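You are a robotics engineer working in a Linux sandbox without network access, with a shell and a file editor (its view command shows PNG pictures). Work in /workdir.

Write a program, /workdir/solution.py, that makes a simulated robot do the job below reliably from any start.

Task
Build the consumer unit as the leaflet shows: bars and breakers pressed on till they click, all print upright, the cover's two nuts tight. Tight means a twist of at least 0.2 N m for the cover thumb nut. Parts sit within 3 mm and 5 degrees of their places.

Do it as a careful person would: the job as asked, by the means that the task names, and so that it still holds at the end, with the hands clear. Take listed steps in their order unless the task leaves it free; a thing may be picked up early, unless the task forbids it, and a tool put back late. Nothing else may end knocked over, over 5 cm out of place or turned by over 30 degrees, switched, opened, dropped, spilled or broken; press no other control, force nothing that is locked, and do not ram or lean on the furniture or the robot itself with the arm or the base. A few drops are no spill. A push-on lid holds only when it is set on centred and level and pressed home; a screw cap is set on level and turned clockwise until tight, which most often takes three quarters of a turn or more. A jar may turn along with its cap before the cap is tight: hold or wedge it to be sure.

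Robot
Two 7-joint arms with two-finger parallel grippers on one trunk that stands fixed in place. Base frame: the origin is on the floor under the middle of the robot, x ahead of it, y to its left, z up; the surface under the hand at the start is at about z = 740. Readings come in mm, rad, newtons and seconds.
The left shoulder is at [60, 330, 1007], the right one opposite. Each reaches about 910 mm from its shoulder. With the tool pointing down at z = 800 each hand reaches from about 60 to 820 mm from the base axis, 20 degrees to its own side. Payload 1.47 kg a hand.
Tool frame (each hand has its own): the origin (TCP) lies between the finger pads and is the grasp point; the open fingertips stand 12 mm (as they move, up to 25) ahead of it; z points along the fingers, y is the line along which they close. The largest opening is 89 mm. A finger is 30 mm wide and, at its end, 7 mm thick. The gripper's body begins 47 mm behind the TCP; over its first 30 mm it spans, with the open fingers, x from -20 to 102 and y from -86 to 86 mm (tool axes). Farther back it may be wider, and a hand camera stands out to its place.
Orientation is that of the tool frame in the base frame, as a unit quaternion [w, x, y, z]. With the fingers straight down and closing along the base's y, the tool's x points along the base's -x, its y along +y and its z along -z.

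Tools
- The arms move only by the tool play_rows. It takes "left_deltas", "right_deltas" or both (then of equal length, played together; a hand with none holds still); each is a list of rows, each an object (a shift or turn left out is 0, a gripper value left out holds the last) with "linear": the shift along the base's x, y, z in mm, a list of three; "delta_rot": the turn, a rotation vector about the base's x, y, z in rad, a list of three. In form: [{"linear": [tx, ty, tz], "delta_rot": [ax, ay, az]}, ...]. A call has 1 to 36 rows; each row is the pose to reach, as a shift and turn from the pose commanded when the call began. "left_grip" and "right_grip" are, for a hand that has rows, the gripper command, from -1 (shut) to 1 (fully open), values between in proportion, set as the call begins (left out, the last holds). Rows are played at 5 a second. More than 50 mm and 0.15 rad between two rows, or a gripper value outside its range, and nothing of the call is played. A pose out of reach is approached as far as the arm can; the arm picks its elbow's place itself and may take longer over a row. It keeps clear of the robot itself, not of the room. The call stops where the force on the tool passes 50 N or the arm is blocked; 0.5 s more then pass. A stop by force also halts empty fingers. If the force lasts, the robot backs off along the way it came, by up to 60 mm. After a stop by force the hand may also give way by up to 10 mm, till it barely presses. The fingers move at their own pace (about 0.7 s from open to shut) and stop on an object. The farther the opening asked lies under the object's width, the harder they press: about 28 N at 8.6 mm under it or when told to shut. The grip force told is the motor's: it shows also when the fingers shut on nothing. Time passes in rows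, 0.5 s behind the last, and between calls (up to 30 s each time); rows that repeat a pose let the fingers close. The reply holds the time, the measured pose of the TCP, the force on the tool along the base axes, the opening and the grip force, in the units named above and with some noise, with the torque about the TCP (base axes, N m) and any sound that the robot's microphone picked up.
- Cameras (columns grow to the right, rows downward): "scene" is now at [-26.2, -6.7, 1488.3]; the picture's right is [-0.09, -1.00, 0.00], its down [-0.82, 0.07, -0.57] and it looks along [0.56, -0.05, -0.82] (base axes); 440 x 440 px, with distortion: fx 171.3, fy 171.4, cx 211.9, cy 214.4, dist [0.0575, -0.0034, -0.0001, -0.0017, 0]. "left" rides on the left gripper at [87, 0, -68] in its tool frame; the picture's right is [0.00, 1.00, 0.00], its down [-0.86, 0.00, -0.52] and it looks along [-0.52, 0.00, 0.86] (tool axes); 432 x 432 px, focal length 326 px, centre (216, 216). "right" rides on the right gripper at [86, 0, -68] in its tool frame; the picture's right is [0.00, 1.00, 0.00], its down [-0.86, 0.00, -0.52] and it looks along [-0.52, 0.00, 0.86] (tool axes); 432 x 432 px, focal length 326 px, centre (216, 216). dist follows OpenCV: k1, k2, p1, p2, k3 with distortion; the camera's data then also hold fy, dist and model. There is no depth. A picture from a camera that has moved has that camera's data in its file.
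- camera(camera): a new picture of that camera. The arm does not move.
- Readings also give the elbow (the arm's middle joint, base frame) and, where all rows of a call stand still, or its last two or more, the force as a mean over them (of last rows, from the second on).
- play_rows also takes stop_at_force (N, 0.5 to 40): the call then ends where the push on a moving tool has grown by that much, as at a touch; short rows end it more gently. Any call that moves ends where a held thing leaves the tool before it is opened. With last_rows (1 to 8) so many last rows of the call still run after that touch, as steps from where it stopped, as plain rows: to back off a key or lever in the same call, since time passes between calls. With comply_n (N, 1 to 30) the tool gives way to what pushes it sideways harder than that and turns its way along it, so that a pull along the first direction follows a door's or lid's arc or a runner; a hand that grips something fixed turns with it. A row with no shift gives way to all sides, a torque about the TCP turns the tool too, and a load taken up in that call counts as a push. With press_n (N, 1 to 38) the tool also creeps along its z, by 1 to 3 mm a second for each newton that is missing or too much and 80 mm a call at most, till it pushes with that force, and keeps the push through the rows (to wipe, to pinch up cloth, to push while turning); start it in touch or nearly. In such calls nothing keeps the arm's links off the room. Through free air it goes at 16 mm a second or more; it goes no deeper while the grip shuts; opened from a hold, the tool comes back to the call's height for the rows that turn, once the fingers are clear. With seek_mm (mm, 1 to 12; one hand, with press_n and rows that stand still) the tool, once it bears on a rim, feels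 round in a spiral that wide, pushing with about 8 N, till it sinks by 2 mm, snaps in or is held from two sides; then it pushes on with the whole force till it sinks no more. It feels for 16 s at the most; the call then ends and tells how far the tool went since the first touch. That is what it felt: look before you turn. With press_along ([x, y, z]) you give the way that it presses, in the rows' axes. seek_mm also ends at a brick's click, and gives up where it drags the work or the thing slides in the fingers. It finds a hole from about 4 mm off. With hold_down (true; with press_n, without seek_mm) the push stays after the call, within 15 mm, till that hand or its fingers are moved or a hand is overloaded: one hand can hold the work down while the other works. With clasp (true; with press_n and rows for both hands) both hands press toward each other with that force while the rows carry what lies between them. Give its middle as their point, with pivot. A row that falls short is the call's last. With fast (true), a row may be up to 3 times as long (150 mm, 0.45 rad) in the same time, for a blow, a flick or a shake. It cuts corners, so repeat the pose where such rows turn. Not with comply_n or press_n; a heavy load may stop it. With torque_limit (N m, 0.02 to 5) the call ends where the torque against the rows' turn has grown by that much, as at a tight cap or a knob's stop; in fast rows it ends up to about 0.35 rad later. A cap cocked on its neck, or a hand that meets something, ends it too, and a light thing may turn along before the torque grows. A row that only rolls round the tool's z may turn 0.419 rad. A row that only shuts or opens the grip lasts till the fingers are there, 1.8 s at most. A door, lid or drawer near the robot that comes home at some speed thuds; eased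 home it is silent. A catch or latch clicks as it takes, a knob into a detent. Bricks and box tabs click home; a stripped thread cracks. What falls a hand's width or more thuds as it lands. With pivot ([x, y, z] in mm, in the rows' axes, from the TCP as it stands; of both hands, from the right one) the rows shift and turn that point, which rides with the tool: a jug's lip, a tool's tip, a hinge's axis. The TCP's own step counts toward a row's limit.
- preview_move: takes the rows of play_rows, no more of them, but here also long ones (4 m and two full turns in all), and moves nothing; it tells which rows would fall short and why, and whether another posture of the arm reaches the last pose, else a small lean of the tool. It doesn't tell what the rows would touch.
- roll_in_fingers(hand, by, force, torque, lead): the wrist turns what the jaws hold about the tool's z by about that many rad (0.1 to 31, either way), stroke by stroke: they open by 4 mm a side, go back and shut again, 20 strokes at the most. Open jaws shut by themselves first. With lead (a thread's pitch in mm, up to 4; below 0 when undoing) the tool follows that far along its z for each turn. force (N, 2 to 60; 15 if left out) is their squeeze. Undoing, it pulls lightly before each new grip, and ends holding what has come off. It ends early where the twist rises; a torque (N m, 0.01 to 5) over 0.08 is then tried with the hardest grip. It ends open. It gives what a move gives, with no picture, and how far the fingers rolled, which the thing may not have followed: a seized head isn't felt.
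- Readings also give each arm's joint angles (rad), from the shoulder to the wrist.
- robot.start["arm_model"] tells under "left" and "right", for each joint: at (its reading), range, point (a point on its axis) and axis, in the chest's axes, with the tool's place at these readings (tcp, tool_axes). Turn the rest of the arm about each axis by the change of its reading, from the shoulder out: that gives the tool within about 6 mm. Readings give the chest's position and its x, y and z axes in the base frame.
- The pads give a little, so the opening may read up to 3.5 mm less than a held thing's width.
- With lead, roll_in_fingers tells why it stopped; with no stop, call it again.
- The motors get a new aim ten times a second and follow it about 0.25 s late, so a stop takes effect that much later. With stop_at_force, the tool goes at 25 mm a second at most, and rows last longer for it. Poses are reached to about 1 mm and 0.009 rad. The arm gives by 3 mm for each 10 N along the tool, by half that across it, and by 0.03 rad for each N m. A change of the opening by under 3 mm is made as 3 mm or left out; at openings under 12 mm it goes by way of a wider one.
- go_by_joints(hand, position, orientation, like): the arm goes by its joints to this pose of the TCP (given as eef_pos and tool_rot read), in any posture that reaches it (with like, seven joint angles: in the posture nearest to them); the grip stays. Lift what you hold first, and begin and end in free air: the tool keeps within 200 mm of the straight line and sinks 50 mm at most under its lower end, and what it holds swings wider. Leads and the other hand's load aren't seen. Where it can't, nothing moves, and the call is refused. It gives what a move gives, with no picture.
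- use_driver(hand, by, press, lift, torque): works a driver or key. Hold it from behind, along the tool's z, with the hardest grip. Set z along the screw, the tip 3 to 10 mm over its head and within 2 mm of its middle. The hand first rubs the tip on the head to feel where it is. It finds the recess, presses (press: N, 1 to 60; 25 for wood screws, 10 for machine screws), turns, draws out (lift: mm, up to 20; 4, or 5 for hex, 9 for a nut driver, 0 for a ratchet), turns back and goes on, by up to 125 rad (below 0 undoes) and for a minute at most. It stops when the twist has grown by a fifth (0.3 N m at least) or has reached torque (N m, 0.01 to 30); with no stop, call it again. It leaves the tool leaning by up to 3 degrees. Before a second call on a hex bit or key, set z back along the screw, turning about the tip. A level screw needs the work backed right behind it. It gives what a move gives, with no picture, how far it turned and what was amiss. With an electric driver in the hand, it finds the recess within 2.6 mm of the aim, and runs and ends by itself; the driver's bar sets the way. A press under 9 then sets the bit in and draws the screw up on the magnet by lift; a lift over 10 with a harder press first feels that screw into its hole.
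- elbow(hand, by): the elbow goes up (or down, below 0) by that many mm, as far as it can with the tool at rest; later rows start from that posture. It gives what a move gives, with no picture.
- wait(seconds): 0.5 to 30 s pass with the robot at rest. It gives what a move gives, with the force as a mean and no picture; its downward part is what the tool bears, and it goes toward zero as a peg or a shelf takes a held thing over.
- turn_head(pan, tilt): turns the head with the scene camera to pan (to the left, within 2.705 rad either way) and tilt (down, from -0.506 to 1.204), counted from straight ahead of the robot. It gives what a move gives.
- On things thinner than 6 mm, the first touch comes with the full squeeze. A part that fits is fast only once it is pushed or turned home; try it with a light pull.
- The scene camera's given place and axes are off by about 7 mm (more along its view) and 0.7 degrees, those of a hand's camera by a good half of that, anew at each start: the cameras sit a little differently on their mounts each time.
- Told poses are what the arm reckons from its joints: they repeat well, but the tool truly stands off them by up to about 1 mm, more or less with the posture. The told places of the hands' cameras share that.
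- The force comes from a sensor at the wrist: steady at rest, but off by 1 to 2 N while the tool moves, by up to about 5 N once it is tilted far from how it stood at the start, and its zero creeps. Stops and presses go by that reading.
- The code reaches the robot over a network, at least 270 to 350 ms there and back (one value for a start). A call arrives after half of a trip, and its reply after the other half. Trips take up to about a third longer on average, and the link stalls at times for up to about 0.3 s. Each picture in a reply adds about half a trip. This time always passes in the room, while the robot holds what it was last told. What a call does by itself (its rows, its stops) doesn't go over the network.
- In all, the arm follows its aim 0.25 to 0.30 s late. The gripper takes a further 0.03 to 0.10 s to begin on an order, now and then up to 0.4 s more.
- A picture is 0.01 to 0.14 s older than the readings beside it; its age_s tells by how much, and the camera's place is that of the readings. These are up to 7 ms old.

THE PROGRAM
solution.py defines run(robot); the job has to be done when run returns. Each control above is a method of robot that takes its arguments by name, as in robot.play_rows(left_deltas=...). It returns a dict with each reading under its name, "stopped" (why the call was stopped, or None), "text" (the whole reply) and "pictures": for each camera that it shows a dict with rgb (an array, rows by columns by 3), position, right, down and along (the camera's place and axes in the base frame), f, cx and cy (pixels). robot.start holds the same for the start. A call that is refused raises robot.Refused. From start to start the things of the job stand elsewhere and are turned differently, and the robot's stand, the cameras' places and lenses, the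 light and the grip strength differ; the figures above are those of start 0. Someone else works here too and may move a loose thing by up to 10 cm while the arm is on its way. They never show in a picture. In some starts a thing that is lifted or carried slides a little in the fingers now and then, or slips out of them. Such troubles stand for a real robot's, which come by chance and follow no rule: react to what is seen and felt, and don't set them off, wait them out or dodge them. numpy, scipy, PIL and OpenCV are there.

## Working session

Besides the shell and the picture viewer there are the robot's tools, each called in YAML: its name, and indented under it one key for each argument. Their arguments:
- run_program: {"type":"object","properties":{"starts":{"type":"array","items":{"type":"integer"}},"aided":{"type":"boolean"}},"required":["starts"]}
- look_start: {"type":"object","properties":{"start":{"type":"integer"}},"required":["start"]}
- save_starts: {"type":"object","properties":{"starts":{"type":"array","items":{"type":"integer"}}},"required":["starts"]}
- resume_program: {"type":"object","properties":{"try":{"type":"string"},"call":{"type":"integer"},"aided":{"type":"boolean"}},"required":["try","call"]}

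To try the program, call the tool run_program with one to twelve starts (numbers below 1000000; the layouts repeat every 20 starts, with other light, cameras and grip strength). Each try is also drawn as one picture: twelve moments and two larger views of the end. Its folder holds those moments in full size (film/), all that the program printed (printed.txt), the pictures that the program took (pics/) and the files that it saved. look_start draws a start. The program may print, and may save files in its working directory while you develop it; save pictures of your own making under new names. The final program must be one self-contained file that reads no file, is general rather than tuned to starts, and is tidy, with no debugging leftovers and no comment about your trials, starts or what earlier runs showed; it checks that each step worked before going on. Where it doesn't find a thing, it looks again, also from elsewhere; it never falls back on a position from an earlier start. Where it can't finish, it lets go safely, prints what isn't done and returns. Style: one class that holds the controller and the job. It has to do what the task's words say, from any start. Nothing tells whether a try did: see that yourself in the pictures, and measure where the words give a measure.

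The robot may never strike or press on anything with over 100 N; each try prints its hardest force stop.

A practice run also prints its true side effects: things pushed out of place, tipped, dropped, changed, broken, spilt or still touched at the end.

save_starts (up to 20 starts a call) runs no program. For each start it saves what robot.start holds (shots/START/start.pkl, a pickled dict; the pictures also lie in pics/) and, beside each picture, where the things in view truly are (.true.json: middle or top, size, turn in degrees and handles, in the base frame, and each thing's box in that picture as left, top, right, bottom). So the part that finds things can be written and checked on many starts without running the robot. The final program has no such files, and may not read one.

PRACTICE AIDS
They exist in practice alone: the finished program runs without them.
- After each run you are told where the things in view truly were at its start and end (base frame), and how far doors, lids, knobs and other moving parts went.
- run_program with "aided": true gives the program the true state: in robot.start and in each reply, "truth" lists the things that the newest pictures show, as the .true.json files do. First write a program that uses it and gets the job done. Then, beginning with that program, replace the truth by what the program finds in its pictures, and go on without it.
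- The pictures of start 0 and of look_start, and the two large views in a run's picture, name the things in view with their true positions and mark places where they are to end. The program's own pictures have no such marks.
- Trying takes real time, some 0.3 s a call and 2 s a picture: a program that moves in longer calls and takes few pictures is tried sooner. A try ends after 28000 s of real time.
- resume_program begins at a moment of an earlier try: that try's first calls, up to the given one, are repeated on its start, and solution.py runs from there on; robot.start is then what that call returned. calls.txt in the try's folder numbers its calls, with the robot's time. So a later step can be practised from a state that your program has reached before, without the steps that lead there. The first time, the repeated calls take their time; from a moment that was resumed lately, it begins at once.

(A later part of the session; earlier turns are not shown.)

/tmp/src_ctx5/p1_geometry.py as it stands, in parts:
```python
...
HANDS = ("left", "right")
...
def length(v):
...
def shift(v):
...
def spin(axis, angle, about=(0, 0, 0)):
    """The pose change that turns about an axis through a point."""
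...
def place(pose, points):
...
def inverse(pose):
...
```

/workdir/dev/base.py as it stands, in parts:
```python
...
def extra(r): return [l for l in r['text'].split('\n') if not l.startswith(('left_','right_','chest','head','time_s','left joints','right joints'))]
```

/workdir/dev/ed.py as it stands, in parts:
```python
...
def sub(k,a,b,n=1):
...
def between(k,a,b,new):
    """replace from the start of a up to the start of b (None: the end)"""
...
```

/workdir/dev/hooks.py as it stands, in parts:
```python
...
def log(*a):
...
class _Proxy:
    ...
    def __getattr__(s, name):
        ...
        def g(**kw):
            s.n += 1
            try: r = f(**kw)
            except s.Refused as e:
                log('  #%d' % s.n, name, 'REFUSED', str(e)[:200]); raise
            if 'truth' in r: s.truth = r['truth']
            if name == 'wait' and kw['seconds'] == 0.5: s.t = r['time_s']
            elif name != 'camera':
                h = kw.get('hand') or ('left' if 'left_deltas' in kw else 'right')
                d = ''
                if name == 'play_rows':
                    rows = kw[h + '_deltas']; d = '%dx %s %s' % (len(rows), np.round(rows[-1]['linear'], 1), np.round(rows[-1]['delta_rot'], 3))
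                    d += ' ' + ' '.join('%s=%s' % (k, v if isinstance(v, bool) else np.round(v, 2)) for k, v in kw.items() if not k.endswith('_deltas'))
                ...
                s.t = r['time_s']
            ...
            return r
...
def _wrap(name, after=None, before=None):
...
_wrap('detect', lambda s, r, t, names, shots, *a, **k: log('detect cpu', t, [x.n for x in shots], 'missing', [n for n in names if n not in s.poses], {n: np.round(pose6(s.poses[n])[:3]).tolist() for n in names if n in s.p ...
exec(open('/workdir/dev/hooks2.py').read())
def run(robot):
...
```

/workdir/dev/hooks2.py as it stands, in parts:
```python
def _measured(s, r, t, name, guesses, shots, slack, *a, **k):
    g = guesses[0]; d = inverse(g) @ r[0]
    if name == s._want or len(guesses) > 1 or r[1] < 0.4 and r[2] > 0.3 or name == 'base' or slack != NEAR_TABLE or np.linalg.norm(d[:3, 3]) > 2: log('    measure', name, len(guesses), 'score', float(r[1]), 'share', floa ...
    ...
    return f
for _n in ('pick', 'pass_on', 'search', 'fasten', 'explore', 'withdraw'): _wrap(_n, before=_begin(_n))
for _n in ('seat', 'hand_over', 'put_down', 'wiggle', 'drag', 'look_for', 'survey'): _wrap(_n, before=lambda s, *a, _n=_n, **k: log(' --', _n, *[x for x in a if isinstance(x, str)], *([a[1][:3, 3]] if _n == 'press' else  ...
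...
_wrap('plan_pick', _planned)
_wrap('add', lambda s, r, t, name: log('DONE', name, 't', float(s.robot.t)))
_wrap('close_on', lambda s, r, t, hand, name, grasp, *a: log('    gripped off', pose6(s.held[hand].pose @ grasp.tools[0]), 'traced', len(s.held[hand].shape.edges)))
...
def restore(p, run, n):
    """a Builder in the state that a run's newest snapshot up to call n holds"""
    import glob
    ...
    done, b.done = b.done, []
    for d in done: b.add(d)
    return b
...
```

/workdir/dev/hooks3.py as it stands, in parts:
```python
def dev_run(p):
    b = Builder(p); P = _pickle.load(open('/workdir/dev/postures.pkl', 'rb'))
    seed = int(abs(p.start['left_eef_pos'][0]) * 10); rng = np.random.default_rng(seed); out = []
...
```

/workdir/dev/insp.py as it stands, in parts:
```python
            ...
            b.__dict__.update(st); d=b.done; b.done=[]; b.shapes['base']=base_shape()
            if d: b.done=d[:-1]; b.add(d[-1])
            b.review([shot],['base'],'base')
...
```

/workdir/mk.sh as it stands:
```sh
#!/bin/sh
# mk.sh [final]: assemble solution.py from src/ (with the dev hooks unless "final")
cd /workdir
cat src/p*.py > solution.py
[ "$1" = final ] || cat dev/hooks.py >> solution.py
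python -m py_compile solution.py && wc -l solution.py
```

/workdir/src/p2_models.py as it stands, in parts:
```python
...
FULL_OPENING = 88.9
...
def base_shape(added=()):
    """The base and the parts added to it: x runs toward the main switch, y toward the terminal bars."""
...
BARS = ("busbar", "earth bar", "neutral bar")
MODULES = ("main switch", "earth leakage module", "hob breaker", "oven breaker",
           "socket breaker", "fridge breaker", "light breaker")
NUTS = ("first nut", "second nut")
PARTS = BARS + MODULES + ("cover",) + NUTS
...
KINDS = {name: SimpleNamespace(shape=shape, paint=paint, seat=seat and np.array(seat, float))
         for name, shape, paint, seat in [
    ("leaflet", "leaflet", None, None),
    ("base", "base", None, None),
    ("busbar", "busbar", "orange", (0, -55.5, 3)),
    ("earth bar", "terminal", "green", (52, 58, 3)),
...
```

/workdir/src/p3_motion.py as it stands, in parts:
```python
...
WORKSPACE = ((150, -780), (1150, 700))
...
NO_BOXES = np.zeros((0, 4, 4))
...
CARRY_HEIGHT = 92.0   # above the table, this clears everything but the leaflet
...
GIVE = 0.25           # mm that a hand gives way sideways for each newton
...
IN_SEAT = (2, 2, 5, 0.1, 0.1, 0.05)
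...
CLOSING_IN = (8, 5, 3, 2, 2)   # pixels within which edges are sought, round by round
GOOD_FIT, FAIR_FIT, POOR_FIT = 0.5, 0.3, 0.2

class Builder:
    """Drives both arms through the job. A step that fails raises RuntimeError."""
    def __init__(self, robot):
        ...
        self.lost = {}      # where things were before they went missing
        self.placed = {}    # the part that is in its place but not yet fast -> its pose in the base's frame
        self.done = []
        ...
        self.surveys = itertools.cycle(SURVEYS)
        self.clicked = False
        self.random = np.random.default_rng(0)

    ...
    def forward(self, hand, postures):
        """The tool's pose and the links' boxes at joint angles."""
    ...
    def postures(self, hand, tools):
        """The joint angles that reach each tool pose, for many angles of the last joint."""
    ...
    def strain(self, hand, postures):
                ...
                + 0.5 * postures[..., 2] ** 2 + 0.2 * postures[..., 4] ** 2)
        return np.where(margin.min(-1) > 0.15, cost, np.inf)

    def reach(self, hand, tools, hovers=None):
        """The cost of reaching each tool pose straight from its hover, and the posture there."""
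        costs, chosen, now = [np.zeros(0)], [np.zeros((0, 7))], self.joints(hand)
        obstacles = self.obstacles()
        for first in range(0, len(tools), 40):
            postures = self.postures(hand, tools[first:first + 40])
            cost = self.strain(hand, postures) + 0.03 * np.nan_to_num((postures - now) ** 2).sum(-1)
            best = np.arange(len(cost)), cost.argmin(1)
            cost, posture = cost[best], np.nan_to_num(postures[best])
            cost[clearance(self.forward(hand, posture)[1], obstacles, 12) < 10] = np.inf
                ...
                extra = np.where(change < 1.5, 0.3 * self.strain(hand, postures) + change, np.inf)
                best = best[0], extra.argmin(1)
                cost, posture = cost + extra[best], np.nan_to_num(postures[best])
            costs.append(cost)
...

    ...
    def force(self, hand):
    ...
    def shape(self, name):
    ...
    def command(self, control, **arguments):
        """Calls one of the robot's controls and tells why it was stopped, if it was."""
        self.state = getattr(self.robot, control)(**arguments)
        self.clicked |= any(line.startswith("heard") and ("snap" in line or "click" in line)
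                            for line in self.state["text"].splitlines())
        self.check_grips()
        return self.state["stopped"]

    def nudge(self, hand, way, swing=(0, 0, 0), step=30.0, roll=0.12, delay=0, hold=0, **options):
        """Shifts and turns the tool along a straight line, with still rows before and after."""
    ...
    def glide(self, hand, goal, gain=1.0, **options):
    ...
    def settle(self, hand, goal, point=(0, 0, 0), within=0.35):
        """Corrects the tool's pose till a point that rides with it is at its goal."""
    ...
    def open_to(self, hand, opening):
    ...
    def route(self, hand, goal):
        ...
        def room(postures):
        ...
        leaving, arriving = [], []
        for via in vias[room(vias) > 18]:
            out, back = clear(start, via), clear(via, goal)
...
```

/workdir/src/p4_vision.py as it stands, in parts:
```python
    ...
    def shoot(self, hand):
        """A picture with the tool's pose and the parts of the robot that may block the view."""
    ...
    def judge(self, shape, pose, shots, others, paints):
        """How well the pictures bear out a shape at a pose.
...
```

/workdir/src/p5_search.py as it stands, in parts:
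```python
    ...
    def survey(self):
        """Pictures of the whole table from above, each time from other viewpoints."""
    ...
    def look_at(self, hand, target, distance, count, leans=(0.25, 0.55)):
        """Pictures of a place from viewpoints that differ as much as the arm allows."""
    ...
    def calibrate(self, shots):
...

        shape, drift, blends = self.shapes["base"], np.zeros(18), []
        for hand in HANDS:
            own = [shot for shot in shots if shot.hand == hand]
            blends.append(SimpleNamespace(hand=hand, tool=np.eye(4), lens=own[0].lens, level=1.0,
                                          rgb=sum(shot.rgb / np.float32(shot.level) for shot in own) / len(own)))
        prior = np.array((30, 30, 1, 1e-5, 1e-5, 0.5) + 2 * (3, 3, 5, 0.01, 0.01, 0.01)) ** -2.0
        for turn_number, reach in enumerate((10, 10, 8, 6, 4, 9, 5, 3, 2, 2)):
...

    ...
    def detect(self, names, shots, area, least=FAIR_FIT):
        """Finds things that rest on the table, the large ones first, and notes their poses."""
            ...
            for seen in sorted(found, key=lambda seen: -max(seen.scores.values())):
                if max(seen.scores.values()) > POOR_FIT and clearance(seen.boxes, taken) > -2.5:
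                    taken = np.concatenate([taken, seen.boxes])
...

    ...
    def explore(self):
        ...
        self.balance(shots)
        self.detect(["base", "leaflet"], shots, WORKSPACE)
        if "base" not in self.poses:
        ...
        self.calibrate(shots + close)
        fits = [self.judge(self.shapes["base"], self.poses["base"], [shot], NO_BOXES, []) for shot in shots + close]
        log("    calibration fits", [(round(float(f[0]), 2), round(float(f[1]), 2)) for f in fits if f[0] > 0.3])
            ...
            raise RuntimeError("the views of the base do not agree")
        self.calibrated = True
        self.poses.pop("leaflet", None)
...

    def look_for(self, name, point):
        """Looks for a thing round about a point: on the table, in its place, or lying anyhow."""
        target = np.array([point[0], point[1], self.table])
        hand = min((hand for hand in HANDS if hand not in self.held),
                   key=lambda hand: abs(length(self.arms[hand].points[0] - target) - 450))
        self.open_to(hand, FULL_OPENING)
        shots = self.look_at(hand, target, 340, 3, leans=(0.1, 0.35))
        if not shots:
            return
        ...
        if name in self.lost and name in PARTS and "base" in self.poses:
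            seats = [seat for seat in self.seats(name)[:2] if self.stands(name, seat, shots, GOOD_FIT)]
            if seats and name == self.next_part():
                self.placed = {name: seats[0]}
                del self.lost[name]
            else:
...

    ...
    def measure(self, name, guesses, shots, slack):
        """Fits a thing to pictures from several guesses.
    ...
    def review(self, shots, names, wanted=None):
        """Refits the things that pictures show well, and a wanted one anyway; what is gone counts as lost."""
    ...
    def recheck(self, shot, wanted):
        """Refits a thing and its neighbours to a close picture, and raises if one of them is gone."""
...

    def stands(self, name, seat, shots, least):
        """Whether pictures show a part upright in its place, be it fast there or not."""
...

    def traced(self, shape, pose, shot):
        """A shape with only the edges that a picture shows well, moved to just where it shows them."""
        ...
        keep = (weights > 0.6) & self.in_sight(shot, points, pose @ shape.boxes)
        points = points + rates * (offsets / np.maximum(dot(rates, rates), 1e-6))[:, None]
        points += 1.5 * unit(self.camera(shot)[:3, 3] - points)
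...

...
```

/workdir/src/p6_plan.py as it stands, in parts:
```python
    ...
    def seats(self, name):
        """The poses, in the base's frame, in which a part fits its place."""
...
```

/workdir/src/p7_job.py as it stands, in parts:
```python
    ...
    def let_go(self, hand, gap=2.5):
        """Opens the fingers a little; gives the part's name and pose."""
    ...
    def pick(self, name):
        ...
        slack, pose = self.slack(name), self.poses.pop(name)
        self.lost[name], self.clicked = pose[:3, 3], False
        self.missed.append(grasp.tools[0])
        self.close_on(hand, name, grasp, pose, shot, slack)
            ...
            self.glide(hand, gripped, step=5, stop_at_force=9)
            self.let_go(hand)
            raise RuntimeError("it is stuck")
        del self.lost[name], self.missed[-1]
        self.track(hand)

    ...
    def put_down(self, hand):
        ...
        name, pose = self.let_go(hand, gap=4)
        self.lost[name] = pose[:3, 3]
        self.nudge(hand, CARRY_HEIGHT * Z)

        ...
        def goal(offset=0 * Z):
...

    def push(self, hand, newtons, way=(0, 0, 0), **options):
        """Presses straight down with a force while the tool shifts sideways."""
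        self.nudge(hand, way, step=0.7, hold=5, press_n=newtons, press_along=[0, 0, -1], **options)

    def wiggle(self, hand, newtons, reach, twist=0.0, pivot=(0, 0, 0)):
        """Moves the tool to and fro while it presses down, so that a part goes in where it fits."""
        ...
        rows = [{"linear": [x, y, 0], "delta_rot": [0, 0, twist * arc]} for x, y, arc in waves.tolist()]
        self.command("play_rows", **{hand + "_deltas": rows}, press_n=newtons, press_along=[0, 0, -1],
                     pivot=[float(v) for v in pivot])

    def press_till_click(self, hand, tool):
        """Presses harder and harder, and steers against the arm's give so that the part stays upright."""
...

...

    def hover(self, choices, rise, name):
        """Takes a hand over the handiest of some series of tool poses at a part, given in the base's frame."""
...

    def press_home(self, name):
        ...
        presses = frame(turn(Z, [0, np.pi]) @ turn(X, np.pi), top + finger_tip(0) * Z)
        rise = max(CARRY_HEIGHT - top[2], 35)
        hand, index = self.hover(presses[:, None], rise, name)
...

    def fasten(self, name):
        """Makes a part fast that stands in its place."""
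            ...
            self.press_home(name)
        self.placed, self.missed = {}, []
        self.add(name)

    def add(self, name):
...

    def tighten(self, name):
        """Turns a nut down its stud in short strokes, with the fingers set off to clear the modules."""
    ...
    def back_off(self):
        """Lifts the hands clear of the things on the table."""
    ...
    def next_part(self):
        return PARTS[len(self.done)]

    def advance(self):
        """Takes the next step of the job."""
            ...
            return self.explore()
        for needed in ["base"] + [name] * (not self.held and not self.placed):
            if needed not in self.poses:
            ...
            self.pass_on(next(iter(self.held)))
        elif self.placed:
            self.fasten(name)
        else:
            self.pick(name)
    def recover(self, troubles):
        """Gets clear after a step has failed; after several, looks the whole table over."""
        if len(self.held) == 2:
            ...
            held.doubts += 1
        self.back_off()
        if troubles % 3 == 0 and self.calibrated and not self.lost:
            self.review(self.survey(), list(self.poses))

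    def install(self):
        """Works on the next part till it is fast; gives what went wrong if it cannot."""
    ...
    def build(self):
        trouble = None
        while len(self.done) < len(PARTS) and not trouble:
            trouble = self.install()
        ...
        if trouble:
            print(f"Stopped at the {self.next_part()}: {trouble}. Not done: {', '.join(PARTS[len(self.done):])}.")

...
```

```bash
cd /workdir; cp -r src /tmp/src_ctx6; cat dev/ed.py; cat > /tmp/e1.py <<'EOF'
import sys; sys.path.insert(0,'/workdir/dev')
from ed import *
# A: first sight of the base, calibration check
sub(3,"GOOD_FIT, FAIR_FIT, POOR_FIT = 0.5, 0.3, 0.2","GOOD_FIT, FAIR_FIT, POOR_FIT = 0.45, 0.3, 0.2\nROUGH_FIT = 0.08   # enough while the cameras are not yet calibrated")
sub(5,"if max(seen.scores.values()) > POOR_FIT and","if max(seen.scores.values()) > min(least, POOR_FIT) and")
sub(5,'self.detect(["base", "leaflet"], shots, WORKSPACE)','self.detect(["base", "leaflet"], shots, WORKSPACE, ROUGH_FIT)')
between(5,'        fits = [self.judge(self.shapes["base"]','        self.calibrated = True','''        for hand in HANDS:
            views = [shot for shot in close if shot.hand == hand]
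            if self.judge(self.shapes["base"], self.poses["base"], views, NO_BOXES, [])[1] < GOOD_FIT and views:
                raise RuntimeError("the views of the base do not agree")
''')
# D: postures that go_by_joints does not keep to
sub(3,'''        return np.where(margin.min(-1) > 0.15, cost, np.inf)
''','''        return np.where(margin.min(-1) > 0.15, cost, np.inf)

    @staticmethod
    def bent_back(postures, tools):
        """Whether the wrist is bent back with the tool nearly level, which go_by_joints does not keep to."""
        return (postures[..., 5] < 0) & (tools[..., 2, 2] > -0.28)
''')
sub(3,'''            best = np.arange(len(cost)), cost.argmin(1)
''','''            cost[self.bent_back(postures, tools[first:first + 40, None])] = np.inf
            best = np.arange(len(cost)), cost.argmin(1)
''')
sub(3,'''                best = best[0], extra.argmin(1)
''','''                extra[self.bent_back(postures, hovers[first:first + 40, None])] = np.inf
                best = best[0], extra.argmin(1)
''')
sub(3,"for via in vias[room(vias) > 18]:","for via in vias[(room(vias) > 18) & ~self.bent_back(vias, self.forward(hand, vias)[0])]:")
# clicks are kept for each part
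sub(3,"        self.clicked = False\n","        self.clicked = set()\n        self.unsure = False   # whether it is time to look everything over\n")
sub(3,'''        self.clicked |= any(line.startswith("heard") and ("snap" in line or "click" in line)
                            for line in self.state["text"].splitlines())
''','''        if any(line.startswith("heard") and ("snap" in line or "click" in line)
               for line in self.state["text"].splitlines()):
            self.clicked.add(self.next_part())
''')
sub(3,"# the part that is in its place but not yet fast -> its pose in the base's frame","# parts that are in their places but not yet fast -> their poses in the base's frame")
sub(5,'''            seats = [seat for seat in self.seats(name)[:2] if self.stands(name, seat, shots, GOOD_FIT)]
            if seats and name == self.next_part():
                self.placed = {name: seats[0]}
''','''            seats = [seat for seat in self.seats(name)[:2] if self.stands(name, seat, shots)]
            if seats and name == self.next_part():
                self.placed[name] = seats[0]
''')
between(5,'    def stands(self','    def traced(','''    def stands(self, name, seat, shots, fast=False):
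        """Whether pictures show a part upright in its place, and all the way down if it is to be fast there."""
        seat, centre = self.poses["base"] @ seat, self.shape(name).centre
        guesses = [seat @ shift(rise * Z) @ spin(Y, tilt) for rise, tilt in ((0, 0), (3, 0), (6, 0), (5, -0.3))]
        pose, score, _ = self.measure(name, guesses, shots, IN_SEAT)
        off = place(pose, centre) - place(seat, centre)
        height, tilt = (2.2, 0.08) if fast else (11, 0.16) if name in BARS + MODULES else (5, 0.2)
        return score > GOOD_FIT and length(off[:2]) < 4.5 and off[2] < height and pose[2, 2] > np.cos(tilt)

    def look_over(self):
        """Checks where the things on the table are, and that the bars and modules are still fast."""
        self.review(self.survey(), list(self.poses))
        if "base" in self.poses and self.done and "cover" not in self.done:
            shots = self.look_at(self.free_hand(self.poses["base"][:3, 3]), place(self.poses["base"], 40 * Z), 230, 3)
            self.review(shots, ["base"])
            for name in self.done * bool(shots and "base" in self.poses):
                self.count_as_done(name, False)
                if self.stands(name, self.seats(name)[0], shots, fast=True):
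                    self.count_as_done(name)
                else:
                    self.clicked.discard(name)
                    self.lost[name] = place(self.poses["base"], KINDS[name].seat)
        self.unsure = False

''')
sub(5,'''    def look_for(self, name, point):
''','''    def free_hand(self, target):
        """Opens the empty hand that is better placed to look at a point."""
        hand = min((hand for hand in HANDS if hand not in self.held),
                   key=lambda hand: abs(length(self.arms[hand].points[0] - target) - 450))
        self.open_to(hand, FULL_OPENING)
        return hand

    def look_for(self, name, point):
''')
sub(5,'''        hand = min((hand for hand in HANDS if hand not in self.held),
                   key=lambda hand: abs(length(self.arms[hand].points[0] - target) - 450))
        self.open_to(hand, FULL_OPENING)
        shots = self.look_at(hand, target, 340, 3, leans=(0.1, 0.35))
''','''        shots = self.look_at(self.free_hand(target), target, 340, 3, leans=(0.1, 0.35))
''')
# E
sub(5,'''        points = points + rates * (offsets''','''        if keep.sum() < 12:
            return shape
        points = points + rates * (offsets''')
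sub(7,'''        self.lost[name], self.clicked = pose[:3, 3], False
''','''        self.lost[name] = pose[:3, 3]
''')
sub(7,'''            self.let_go(hand)
            raise RuntimeError("it is stuck")
''','''            self.let_go(hand)
            self.clicked.add(name)   # if it is then seen in its place, it was fast there already
            raise RuntimeError("it is stuck")
''')
sub(7,"        self.clicked = False\n        self.glide(hand, goal(-2","        self.clicked.discard(name)\n        self.glide(hand, goal(-2")
sub(7,'''        self.let_go(hand)
        self.placed = {name: seat}
''','''        if KINDS[name].shape == "double" and name not in self.clicked:
            self.lean(hand)
        self.let_go(hand)
        self.placed[name] = seat
''')
sub(7,'''    def push(self, hand, newtons, way=(0, 0, 0), **options):
        """Presses straight down with a force while the tool shifts sideways."""
        self.nudge(''','''    def lean(self, hand):
        """Leans a wide module on what stands beside it, since it would not keep its balance on the clip."""

    def push(self, hand, newtons, way=(0, 0, 0), **options):
        """Presses straight down with a force while the tool shifts sideways."""
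        return self.nudge(''')
sub(7,'''        self.command("play_rows", **{hand + "_deltas": rows}, press_n=newtons, press_along=[0, 0, -1],
                     pivot=[float(v) for v in pivot])''','''        return self.command("play_rows", **{hand + "_deltas": rows}, press_n=newtons, press_along=[0, 0, -1],
                            pivot=[float(v) for v in pivot])''')
between(7,'    def press_till_click(','    def hover(','''    def press_till_click(self, hand, name, tool):
        """Presses harder and harder, and steers against the arm's give so that the part stays upright."""
        at_rest, drift, steered = self.force(hand), np.zeros(3), np.zeros(3)
        self.glide(hand, shift(-2 * Z) @ tool, stop_at_force=4, step=3)
        for newtons in (6, 10, 14, 18, 22, 26, 30, 34, 38):
            miss = (tool[:3, 3] - self.tool(hand)[:3, 3] + GIVE * (self.force(hand) - at_rest)) * (1, 1, 0)
            drift += 0.4 * miss * (newtons > 6)
            steered += miss + drift
            stopped = self.push(hand, newtons, miss + drift)
            if stopped or name in self.clicked:
                break
        for reach in (1.2, 2.2):
            if not stopped and name not in self.clicked:
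                stopped = self.wiggle(hand, newtons, reach)
        if not stopped and name not in self.clicked:
            stopped = self.nudge(hand, 0.15 * steered - 4 * Z, step=0.5, hold=2)
        log("    pressed", newtons, name in self.clicked, "height", self.tool(hand)[2, 3] - tool[2, 3], bool(stopped))
        for share in (2 / 3, 1 / 3, 0.05):
            if not stopped:
                stopped = self.push(hand, max(share * newtons, 1), -steered / 3)

    def inspect(self, hand, name):
        """Raises unless a part is seen to stand in its place."""
        shot = self.shoot(hand)
        self.recheck(shot, "base")
        if not self.stands(name, self.placed[name], [shot], fast=name in self.clicked and name in BARS + MODULES):
            self.clicked.discard(name)
            self.lost[name] = (self.poses["base"] @ self.placed.pop(name))[:3, 3]
            raise RuntimeError("it does not stand in its place")

''')
between(7,'        rise = max(CARRY_HEIGHT - top[2], 35)','    def fasten(','''        rise = max(CARRY_HEIGHT - top[2], 45)
        hand, index = self.hover(presses[:, None], rise, name)
        self.open_to(hand, 50)
        self.inspect(hand, name)
        if name not in self.clicked:
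            tool = self.poses["base"] @ presses[index]
            self.open_to(hand, 0)
            self.settle(hand, shift(20 * Z) @ tool, within=0.8)
            self.press_till_click(hand, name, tool)
            self.nudge(hand, rise * Z, step=15)
            self.open_to(hand, 50)
            self.inspect(hand, name)
        if name not in self.clicked:
            self.poses[name] = self.poses["base"] @ self.placed.pop(name)
            raise RuntimeError("it does not click")

''')
between(7,'        self.placed, self.missed = {}, []','    def tighten(','''        del self.placed[name]
        self.count_as_done(name)
        self.missed, self.unsure = [], name == MODULES[-1]

    def count_as_done(self, name, done=True):
        """Adds a part to the base's model, or takes it out again."""
        self.done = [part for part in PARTS if (done if part == name else part in self.done)]
        self.shapes["base"] = base_shape([
            (KINDS[part].paint if material == "paint" else material, shift(KINDS[part].seat) @ b)
            for part in self.done if part not in NUTS for material, b in self.shape(part).parts])

''')
sub(7,"        return PARTS[len(self.done)]\n","        return next((name for name in PARTS if name not in self.done), None)\n")
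sub(7,"[name] * (not self.held and not self.placed)","[name] * (not self.held and name not in self.placed)")
sub(7,'''        elif self.placed:
            self.fasten(name)
''','''        elif self.unsure:
            self.look_over()
        elif name in self.placed:
            self.fasten(name)
''')
sub(7,'''after several, looks the whole table over."""''','''after several, everything is to be looked over."""''')
sub(7,'''        self.back_off()
        if troubles % 3 == 0 and self.calibrated and not self.lost:
            self.review(self.survey(), list(self.poses))
''','''        self.unsure = troubles % 3 == 0 or self.unsure and bool(self.held)
        self.back_off()
''')
sub(7,"        while len(self.done) < len(PARTS) and not trouble:","        while self.next_part() and not trouble:")
sub(7,'''            print(f"Stopped at the {self.next_part()}: {trouble}. Not done: {', '.join(PARTS[len(self.done):])}.")''','''            left = ", ".join(name for name in PARTS if name not in self.done)
            print(f"Stopped at the {self.next_part()}: {trouble}. Not done: {left}.")''')
EOF
python /tmp/e1.py; grep -n "self.clicked\|\.add(" src/*
```

```text
import glob
P={k:glob.glob(f'/workdir/src/p{k}*')[0] for k in range(1,8)}
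def sub(k,a,b,n=1):
    f=P.get(k,k); s=open(f).read(); assert a in s,(f,a); open(f,'w').write(s.replace(a,b) if n==0 else s.replace(a,b,n))
def between(k,a,b,new):
    """replace from the start of a up to the start of b (None: the end)"""
    f=P.get(k,k); s=open(f).read(); i=s.index(a); j=len(s) if b is None else s.index(b,i+1); open(f,'w').write(s[:i]+new+s[j:])
src/p3_motion.py:50:        self.clicked = set()
src/p3_motion.py:192:            self.clicked.add(self.next_part())
src/p5_search.py:272:                    self.clicked.discard(name)
src/p7_job.py:56:            self.clicked.add(name)   # if it is then seen in its place, it was fast there already
src/p7_job.py:141:        self.clicked.discard(name)
src/p7_job.py:153:        if KINDS[name].shape == "double" and name not in self.clicked:
src/p7_job.py:182:            if stopped or name in self.clicked:
src/p7_job.py:185:            if not stopped and name not in self.clicked:
src/p7_job.py:187:        if not stopped and name not in self.clicked:
src/p7_job.py:189:        log("    pressed", newtons, name in self.clicked, "height", self.tool(hand)[2, 3] - tool[2, 3], bool(stopped))
src/p7_job.py:198:        if not self.stands(name, self.placed[name], [shot], fast=name in self.clicked and name in BARS + MODULES):
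src/p7_job.py:199:            self.clicked.discard(name)
src/p7_job.py:223:        if name not in self.clicked:
src/p7_job.py:231:        if name not in self.clicked:
```

```bash
cd /workdir; python - <<'EOF'
import sys; sys.path.insert(0,'/workdir/dev')
from ed import *
H='/workdir/dev/hooks2.py'
sub(H,"_wrap('add', lambda s, r, t, name: log('DONE', name, 't', float(s.robot.t)))","_wrap('fasten', lambda s, r, t, name: log('DONE', name, 't', float(s.robot.t)))")
sub(H,"for d in done: b.add(d)","for d in done: b.count_as_done(d)\n    if not isinstance(b.clicked, set): b.clicked = set(); b.unsure = False")
sub(H,"'explore', 'withdraw')","'explore', 'withdraw', 'look_over')")
sub(H,"def _measured(s, r, t, name, guesses, shots, slack, *a, **k):\n    g = guesses[0]; d = inverse(g) @ r[0]","def _measured(s, r, t, name, guesses, shots, slack, *a, **k):\n    g = guesses[0]; d = inverse(g) @ r[0]")
H='/workdir/dev/hooks.py'
sub(H,"                s.t = r['time_s']\n                log(","                s.t = r['time_s']\n                if 'like' in kw and abs(np.array(kw['like']) - r[h + '_joint angles']).max() > 0.45: log('TROUBLE posture', np.array(kw['like']))\n                log(")
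EOF
sed -i 's/b\.add(d\[-1\])/b.count_as_done(d[-1])/' dev/insp.py
cat > dev/hooks3.py <<'EOF'
def dev_run(p):
    global PARTS
    PARTS = MODULES[:2]
    b = Builder(p); V = [0]
    def lean(self, hand):
        B = self.poses['base'][:3, :3]; f0 = self.force(hand); v = V[0] % 3
        if v == 0: self.push(hand, 1, 1.0 * B[:, 0], comply_n=4)
        if v == 1: self.push(hand, 1, 2.0 * B[:, 0], comply_n=4)
        if v == 2: self.push(hand, 1, 1.0 * B[:, 0], swing=0.02 * B[:, 1], comply_n=4, pivot=(self.tool(hand)[:3, :3] @ self.held[hand].pose[:3, 3]).tolist())
        V[1:] = [hand, self.held[hand].grasp.widths[0], B.T @ (self.force(hand) - f0), place(inverse(self.poses['base']) @ self.tool(hand) @ self.held[hand].pose, (0, 0, 0)) - KINDS[self.next_part()].seat]
    Builder.lean = lean
    for name, tn in zip(PARTS, ('main switch', 'earth leakage')):
        for trial in range(6):
            for _ in range(14):
                if name in b.placed: break
                try: b.advance()
                except RuntimeError: b.recover(1)
            if name not in b.placed: return
            shot = b.shoot(V[1]); seat = b.poses['base'] @ b.placed[name]
            t = [t for t in p.truth if tn in t['name']]
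            if t: log('TRIAL', name[:4], 'V', V[0] % 3, V[1][0], 'w%.0f' % V[2], 'dF', V[3].round(0), 'at', V[4].round(1), 'truth', (place(inverse(seat), np.array(t[0]['centre'])) - (0, 0, 35)).round(1), 'tilt', t[0]['tilt'], name in b.clicked)
            V[0] += 1
            if trial < 5 and name not in b.clicked:
                b.poses[name] = b.measure(name, [seat @ shift(r * Z) @ spin(Y, a) for r, a in ((3, 0), (6, 0), (5, -0.3))], [shot], IN_SEAT)[0]; del b.placed[name]
        b.install(); b.unsure = False
EOF
./mk.sh
```

```text
1960 solution.py
```

run_program:
  starts: [61,72,71,73,79,64]
  aided: true

```text
start 61: the program ran to its end; ended at 211 s after 108 calls; force stops 0; side effects: none; picture: runs/024_start61/film.png
truly, at the start (base frame, mm): consumer unit base middle [541.0, -105.0, 776.0], turned 12.0 degrees; consumer unit cover middle [388.0, -369.0, 750.0], turned -90.0 degrees; neutral terminal bar middle [352.0, 131.0, 747.0], turned 100.0 degrees; earth terminal bar middle [302.0, -9.0, 753.0], turned -87.0 degrees; insulated busbar middle [365.0, -88.0, 753.0], turned -95.0 degrees; main switch module middle [539.0, 202.0, 758.0], turned -134.0 degrees; earth leakage module middle [620.0, 82.0, 758.0], turned 86.0 degrees; hob breaker module middle [371.0, 389.0, 749.0], turned -39.0 degrees; oven breaker module middle [315.0, 239.0, 749.0], turned 25.0 degrees; socket breaker module middle [384.0, 271.0, 749.0], turned -65.0 degrees; fridge breaker module middle [561.0, 353.0, 749.0], turned 22.0 degrees; light breaker module middle [475.0, 154.0, 749.0], turned -88.0 degrees; cover thumb nut middle [621.0, -482.0, 748.0], turned -55.0 degrees; cover thumb nut middle [613.0, -315.0, 748.0], turned 42.0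 degrees
truly, at the end (base frame, mm): consumer unit base middle [541.0, -105.0, 776.0], turned 12.0 degrees; consumer unit cover middle [388.0, -369.0, 750.0], turned -90.0 degrees; neutral terminal bar middle [352.0, 131.0, 747.0], turned 100.0 degrees; earth terminal bar middle [302.0, -9.0, 753.0], turned -87.0 degrees; insulated busbar middle [365.0, -88.0, 753.0], turned -95.0 degrees; main switch module middle [604.0, -100.0, 783.0], turned 11.0 degrees; earth leakage module middle [620.0, 82.0, 758.0], turned 86.0 degrees; hob breaker module middle [371.0, 389.0, 749.0], turned -39.0 degrees; oven breaker module middle [315.0, 239.0, 749.0], turned 25.0 degrees; socket breaker module middle [384.0, 271.0, 749.0], turned -65.0 degrees; fridge breaker module middle [561.0, 353.0, 749.0], turned 22.0 degrees; light breaker module middle [474.0, 154.0, 749.0], turned -93.0 degrees; cover thumb nut middle [621.0, -482.0, 748.0], turned -55.0 degrees; cover thumb nut middle [613.0, -315.0, 748.0], turned 42.0 degrees; leaflet middle [799.0, -187.0, 873.0], turned -90.0 degrees
Traceback (most recent call last):
  File "solution.py", line 1957, in run
    dev_run(p)
    ~~~~~~~^^^
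  File "<string>", line 19, in dev_run
IndexError: list index out of range

start 72: the program ran to its end; ended at 883 s after 509 calls; force stops 0; side effects: none; picture: runs/024_start72/film.png
truly, at the start (base frame, mm): consumer unit base middle [527.0, -177.0, 776.0], turned -88.0 degrees; consumer unit cover middle [427.0, -478.0, 750.0], turned -32.0 degrees; neutral terminal bar middle [317.0, -229.0, 747.0], turned 145.0 degrees; earth terminal bar middle [363.0, -53.0, 747.0], turned -138.0 degrees; insulated busbar middle [278.0, -20.0, 746.0], turned -88.0 degrees; main switch module middle [593.0, 304.0, 758.0], turned -160.0 degrees; earth leakage module middle [615.0, 23.0, 758.0], turned -7.0 degrees; hob breaker module middle [545.0, 148.0, 749.0], turned 84.0 degrees; oven breaker module middle [396.0, 98.0, 749.0], turned 61.0 degrees; socket breaker module middle [390.0, 358.0, 749.0], turned 148.0 degrees; fridge breaker module middle [330.0, -138.0, 749.0], turned 82.0 degrees; light breaker module middle [363.0, 221.0, 749.0], turned -137.0 degrees; cover thumb nut middle [673.0, -320.0, 748.0], turned -92.0 degrees; cover thumb nut middle [633.0, -455.0, 748.0], turned -39.0 degrees; leaflet middle [823.0, -225.0, 873.0], turned -83.0 degrees
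truly, at the end (base frame, mm): consumer unit base middle [530.0, -181.0, 776.0], turned -88.0 degrees; consumer unit cover middle [427.0, -478.0, 750.0], turned -32.0 degrees; neutral terminal bar middle [317.0, -229.0, 747.0], turned 145.0 degrees; earth terminal bar middle [363.0, -53.0, 747.0], turned -138.0 degrees; insulated busbar middle [278.0, -20.0, 746.0], turned -88.0 degrees; main switch module middle [525.0, -245.0, 783.0], turned -88.0 degrees; earth leakage module middle [523.0, -208.0, 783.0], turned -87.0 degrees; hob breaker module middle [545.0, 148.0, 749.0], turned 84.0 degrees; oven breaker module middle [396.0, 98.0, 749.0], turned 61.0 degrees; socket breaker module middle [390.0, 358.0, 749.0], turned 148.0 degrees; fridge breaker module middle [330.0, -138.0, 749.0], turned 82.0 degrees; light breaker module middle [363.0, 221.0, 749.0], turned -137.0 degrees; cover thumb nut middle [633.0, -455.0, 748.0], turned -39.0 degrees; leaflet middle [823.0, -225.0, 873.0], turned -83.0 degrees

start 71: the program ran to its end; ended at 997 s after 578 calls; force stops 0; side effects: none; picture: runs/024_start71/film.png
truly, at the start (base frame, mm): consumer unit base middle [552.0, -165.0, 776.0], turned -74.0 degrees; consumer unit cover middle [433.0, -463.0, 750.0], turned 80.0 degrees; neutral terminal bar middle [292.0, -191.0, 747.0], turned -105.0 degrees; earth terminal bar middle [319.0, -93.0, 753.0], turned -85.0 degrees; insulated busbar middle [352.0, -162.0, 753.0], turned -89.0 degrees; main switch module middle [354.0, 124.0, 758.0], turned 24.0 degrees; earth leakage module middle [547.0, 286.0, 758.0], turned 73.0 degrees; hob breaker module middle [521.0, 59.0, 749.0], turned 128.0 degrees; oven breaker module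 middle [333.0, -9.0, 749.0], turned 75.0 degrees; socket breaker module middle [282.0, 94.0, 749.0], turned -160.0 degrees; fridge breaker module middle [327.0, 332.0, 749.0], turned -163.0 degrees; light breaker module middle [665.0, 92.0, 749.0], turned -7.0 degrees; cover thumb nut middle [632.0, -357.0, 748.0], turned -154.0 degrees; cover thumb nut middle [363.0, -294.0, 748.0], turned -154.0 degrees
truly, at the end (base frame, mm): consumer unit base middle [551.0, -166.0, 776.0], turned -75.0 degrees; consumer unit cover middle [433.0, -463.0, 750.0], turned 80.0 degrees; neutral terminal bar middle [292.0, -191.0, 747.0], turned -105.0 degrees; earth terminal bar middle [319.0, -93.0, 753.0], turned -85.0 degrees; insulated busbar middle [352.0, -162.0, 753.0], turned -89.0 degrees; main switch module middle [560.0, -229.0, 783.0], turned -75.0 degrees; earth leakage module middle [550.0, -194.0, 783.0], turned -75.0 degrees; hob breaker module middle [521.0, 59.0, 749.0], turned 128.0 degrees; oven breaker module middle [333.0, -9.0, 749.0], turned 75.0 degrees; socket breaker module middle [282.0, 94.0, 749.0], turned -160.0 degrees; fridge breaker module middle [327.0, 332.0, 749.0], turned -163.0 degrees; light breaker module middle [665.0, 92.0, 749.0], turned -7.0 degrees; cover thumb nut middle [632.0, -357.0, 748.0], turned -154.0 degrees; cover thumb nut middle [363.0, -294.0, 748.0], turned -154.0 degrees; leaflet middle [823.0, -217.0, 873.0], turned -86.0 degrees

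start 73: the program ran to its end; ended at 966 s after 550 calls; force stops 1, the hardest at 50 N; side effects: none; picture: runs/024_start73/film.png
truly, at the start (base frame, mm): consumer unit base middle [695.0, -109.0, 776.0], turned 98.0 degrees; consumer unit cover middle [571.0, -390.0, 750.0], turned -83.0 degrees; neutral terminal bar middle [510.0, -163.0, 747.0], turned 62.0 degrees; earth terminal bar middle [482.0, 250.0, 747.0], turned -164.0 degrees; insulated busbar middle [683.0, 194.0, 746.0], turned -156.0 degrees; main switch module middle [752.0, 94.0, 758.0], turned 87.0 degrees; earth leakage module middle [613.0, 85.0, 758.0], turned -80.0 degrees; hob breaker module middle [449.0, 28.0, 749.0], turned 158.0 degrees; oven breaker module middle [832.0, 215.0, 749.0], turned -102.0 degrees; socket breaker module middle [570.0, 447.0, 749.0], turned -60.0 degrees; fridge breaker module middle [470.0, 141.0, 749.0], turned -87.0 degrees; light breaker module middle [565.0, 373.0, 749.0], turned -60.0 degrees; cover thumb nut middle [718.0, -405.0, 748.0], turned 179.0 degrees; cover thumb nut middle [841.0, -293.0, 748.0], turned -69.0 degrees
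truly, at the end (base frame, mm): consumer unit base middle [694.0, -109.0, 776.0], turned 98.0 degrees; consumer unit cover middle [571.0, -390.0, 750.0], turned -83.0 degrees; neutral terminal bar middle [510.0, -163.0, 747.0], turned 62.0 degrees; earth terminal bar middle [482.0, 250.0, 747.0], turned -164.0 degrees; insulated busbar middle [683.0, 194.0, 746.0], turned -156.0 degrees; main switch module middle [692.0, -46.0, 782.0], turned 98.0 degrees; earth leakage module middle [698.0, -81.0, 782.0], turned 99.0 degrees; hob breaker module middle [449.0, 28.0, 749.0], turned 158.0 degrees; oven breaker module middle [832.0, 215.0, 749.0], turned -102.0 degrees; socket breaker module middle [570.0, 447.0, 749.0], turned -60.0 degrees; fridge breaker module middle [470.0, 141.0, 749.0], turned -87.0 degrees; light breaker module middle [565.0, 373.0, 749.0], turned -60.0 degrees; leaflet middle [977.0, -210.0, 873.0], turned -90.0 degrees

start 79: the program ran to its end; ended at 539 s after 321 calls; force stops 0; side effects: none; picture: runs/024_start79/film.png
truly, at the start (base frame, mm): consumer unit base middle [534.0, -16.0, 776.0], turned -164.0 degrees; consumer unit cover middle [455.0, -332.0, 750.0], turned -78.0 degrees; neutral terminal bar middle [326.0, -129.0, 747.0], turned 97.0 degrees; earth terminal bar middle [303.0, 45.0, 747.0], turned 7.0 degrees; insulated busbar middle [368.0, -4.0, 753.0], turned -89.0 degrees; main switch module middle [302.0, 143.0, 758.0], turned 170.0 degrees; earth leakage module middle [548.0, 216.0, 758.0], turned 1.0 degrees; hob breaker module middle [634.0, 338.0, 749.0], turned 169.0 degrees; oven breaker module middle [415.0, 277.0, 749.0], turned -60.0 degrees; socket breaker module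 middle [432.0, 389.0, 749.0], turned -58.0 degrees; fridge breaker module middle [415.0, 209.0, 749.0], turned 143.0 degrees; light breaker module middle [296.0, 401.0, 749.0], turned 137.0 degrees; cover thumb nut middle [291.0, -326.0, 748.0], turned -38.0 degrees; cover thumb nut middle [611.0, -210.0, 748.0], turned 116.0 degrees
truly, at the end (base frame, mm): consumer unit base middle [532.0, -15.0, 776.0], turned -165.0 degrees; consumer unit cover middle [455.0, -332.0, 750.0], turned -78.0 degrees; neutral terminal bar middle [326.0, -129.0, 747.0], turned 97.0 degrees; earth terminal bar middle [303.0, 45.0, 747.0], turned 7.0 degrees; insulated busbar middle [368.0, -4.0, 753.0], turned -89.0 degrees; main switch module middle [470.0, -24.0, 783.0], turned -164.0 degrees; earth leakage module middle [506.0, -14.0, 783.0], turned -165.0 degrees; hob breaker module middle [634.0, 338.0, 749.0], turned 169.0 degrees; oven breaker module middle [415.0, 277.0, 749.0], turned -60.0 degrees; socket breaker module middle [432.0, 389.0, 749.0], turned -58.0 degrees; fridge breaker module middle [415.0, 209.0, 749.0], turned 143.0 degrees; light breaker module middle [296.0, 401.0, 749.0], turned 137.0 degrees; cover thumb nut middle [291.0, -326.0, 748.0], turned -38.0 degrees; cover thumb nut middle [611.0, -210.0, 748.0], turned 116.0 degrees; leaflet middle [813.0, 32.0, 873.0], turned -89.0 degrees

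start 64: the program ran to its end; ended at 884 s after 505 calls; force stops 1, the hardest at 50 N; side effects: none; picture: runs/024_start64/film.png
truly, at the start (base frame, mm): consumer unit base middle [452.0, -6.0, 776.0], turned -87.0 degrees; consumer unit cover middle [366.0, -365.0, 750.0], turned 27.0 degrees; neutral terminal bar middle [483.0, -178.0, 747.0], turned 161.0 degrees; earth terminal bar middle [250.0, 93.0, 747.0], turned -53.0 degrees; insulated busbar middle [323.0, 45.0, 753.0], turned -89.0 degrees; main switch module middle [272.0, 221.0, 758.0], turned 128.0 degrees; earth leakage module middle [613.0, -62.0, 758.0], turned 155.0 degrees; hob breaker module middle [433.0, 405.0, 749.0], turned -59.0 degrees; oven breaker module middle [613.0, 317.0, 749.0], turned 31.0 degrees; socket breaker module middle [387.0, 228.0, 749.0], turned 162.0 degrees; fridge breaker module middle [317.0, 501.0, 749.0], turned 177.0 degrees; light breaker module middle [317.0, 376.0, 749.0], turned 96.0 degrees; cover thumb nut middle [312.0, -181.0, 748.0], turned 93.0 degrees; cover thumb nut middle [597.0, -273.0, 748.0], turned 162.0 degrees
truly, at the end (base frame, mm): consumer unit base middle [454.0, -8.0, 776.0], turned -87.0 degrees; consumer unit cover middle [366.0, -365.0, 750.0], turned 27.0 degrees; neutral terminal bar middle [483.0, -178.0, 747.0], turned 161.0 degrees; earth terminal bar middle [250.0, 93.0, 747.0], turned -53.0 degrees; insulated busbar middle [323.0, 45.0, 753.0], turned -89.0 degrees; main switch module middle [449.0, -72.0, 783.0], turned -87.0 degrees; earth leakage module middle [446.0, -36.0, 783.0], turned -87.0 degrees; hob breaker module middle [433.0, 405.0, 749.0], turned -59.0 degrees; oven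 breaker module middle [613.0, 317.0, 749.0], turned 31.0 degrees; socket breaker module middle [387.0, 228.0, 749.0], turned 162.0 degrees; fridge breaker module middle [317.0, 501.0, 749.0], turned 177.0 degrees; light breaker module middle [317.0, 376.0, 749.0], turned 96.0 degrees; cover thumb nut middle [312.0, -181.0, 748.0], turned 93.0 degrees; cover thumb nut middle [597.0, -273.0, 748.0], turned 162.0 degrees; leaflet middle [782.0, -37.0, 873.0], turned -91.0 degrees
```

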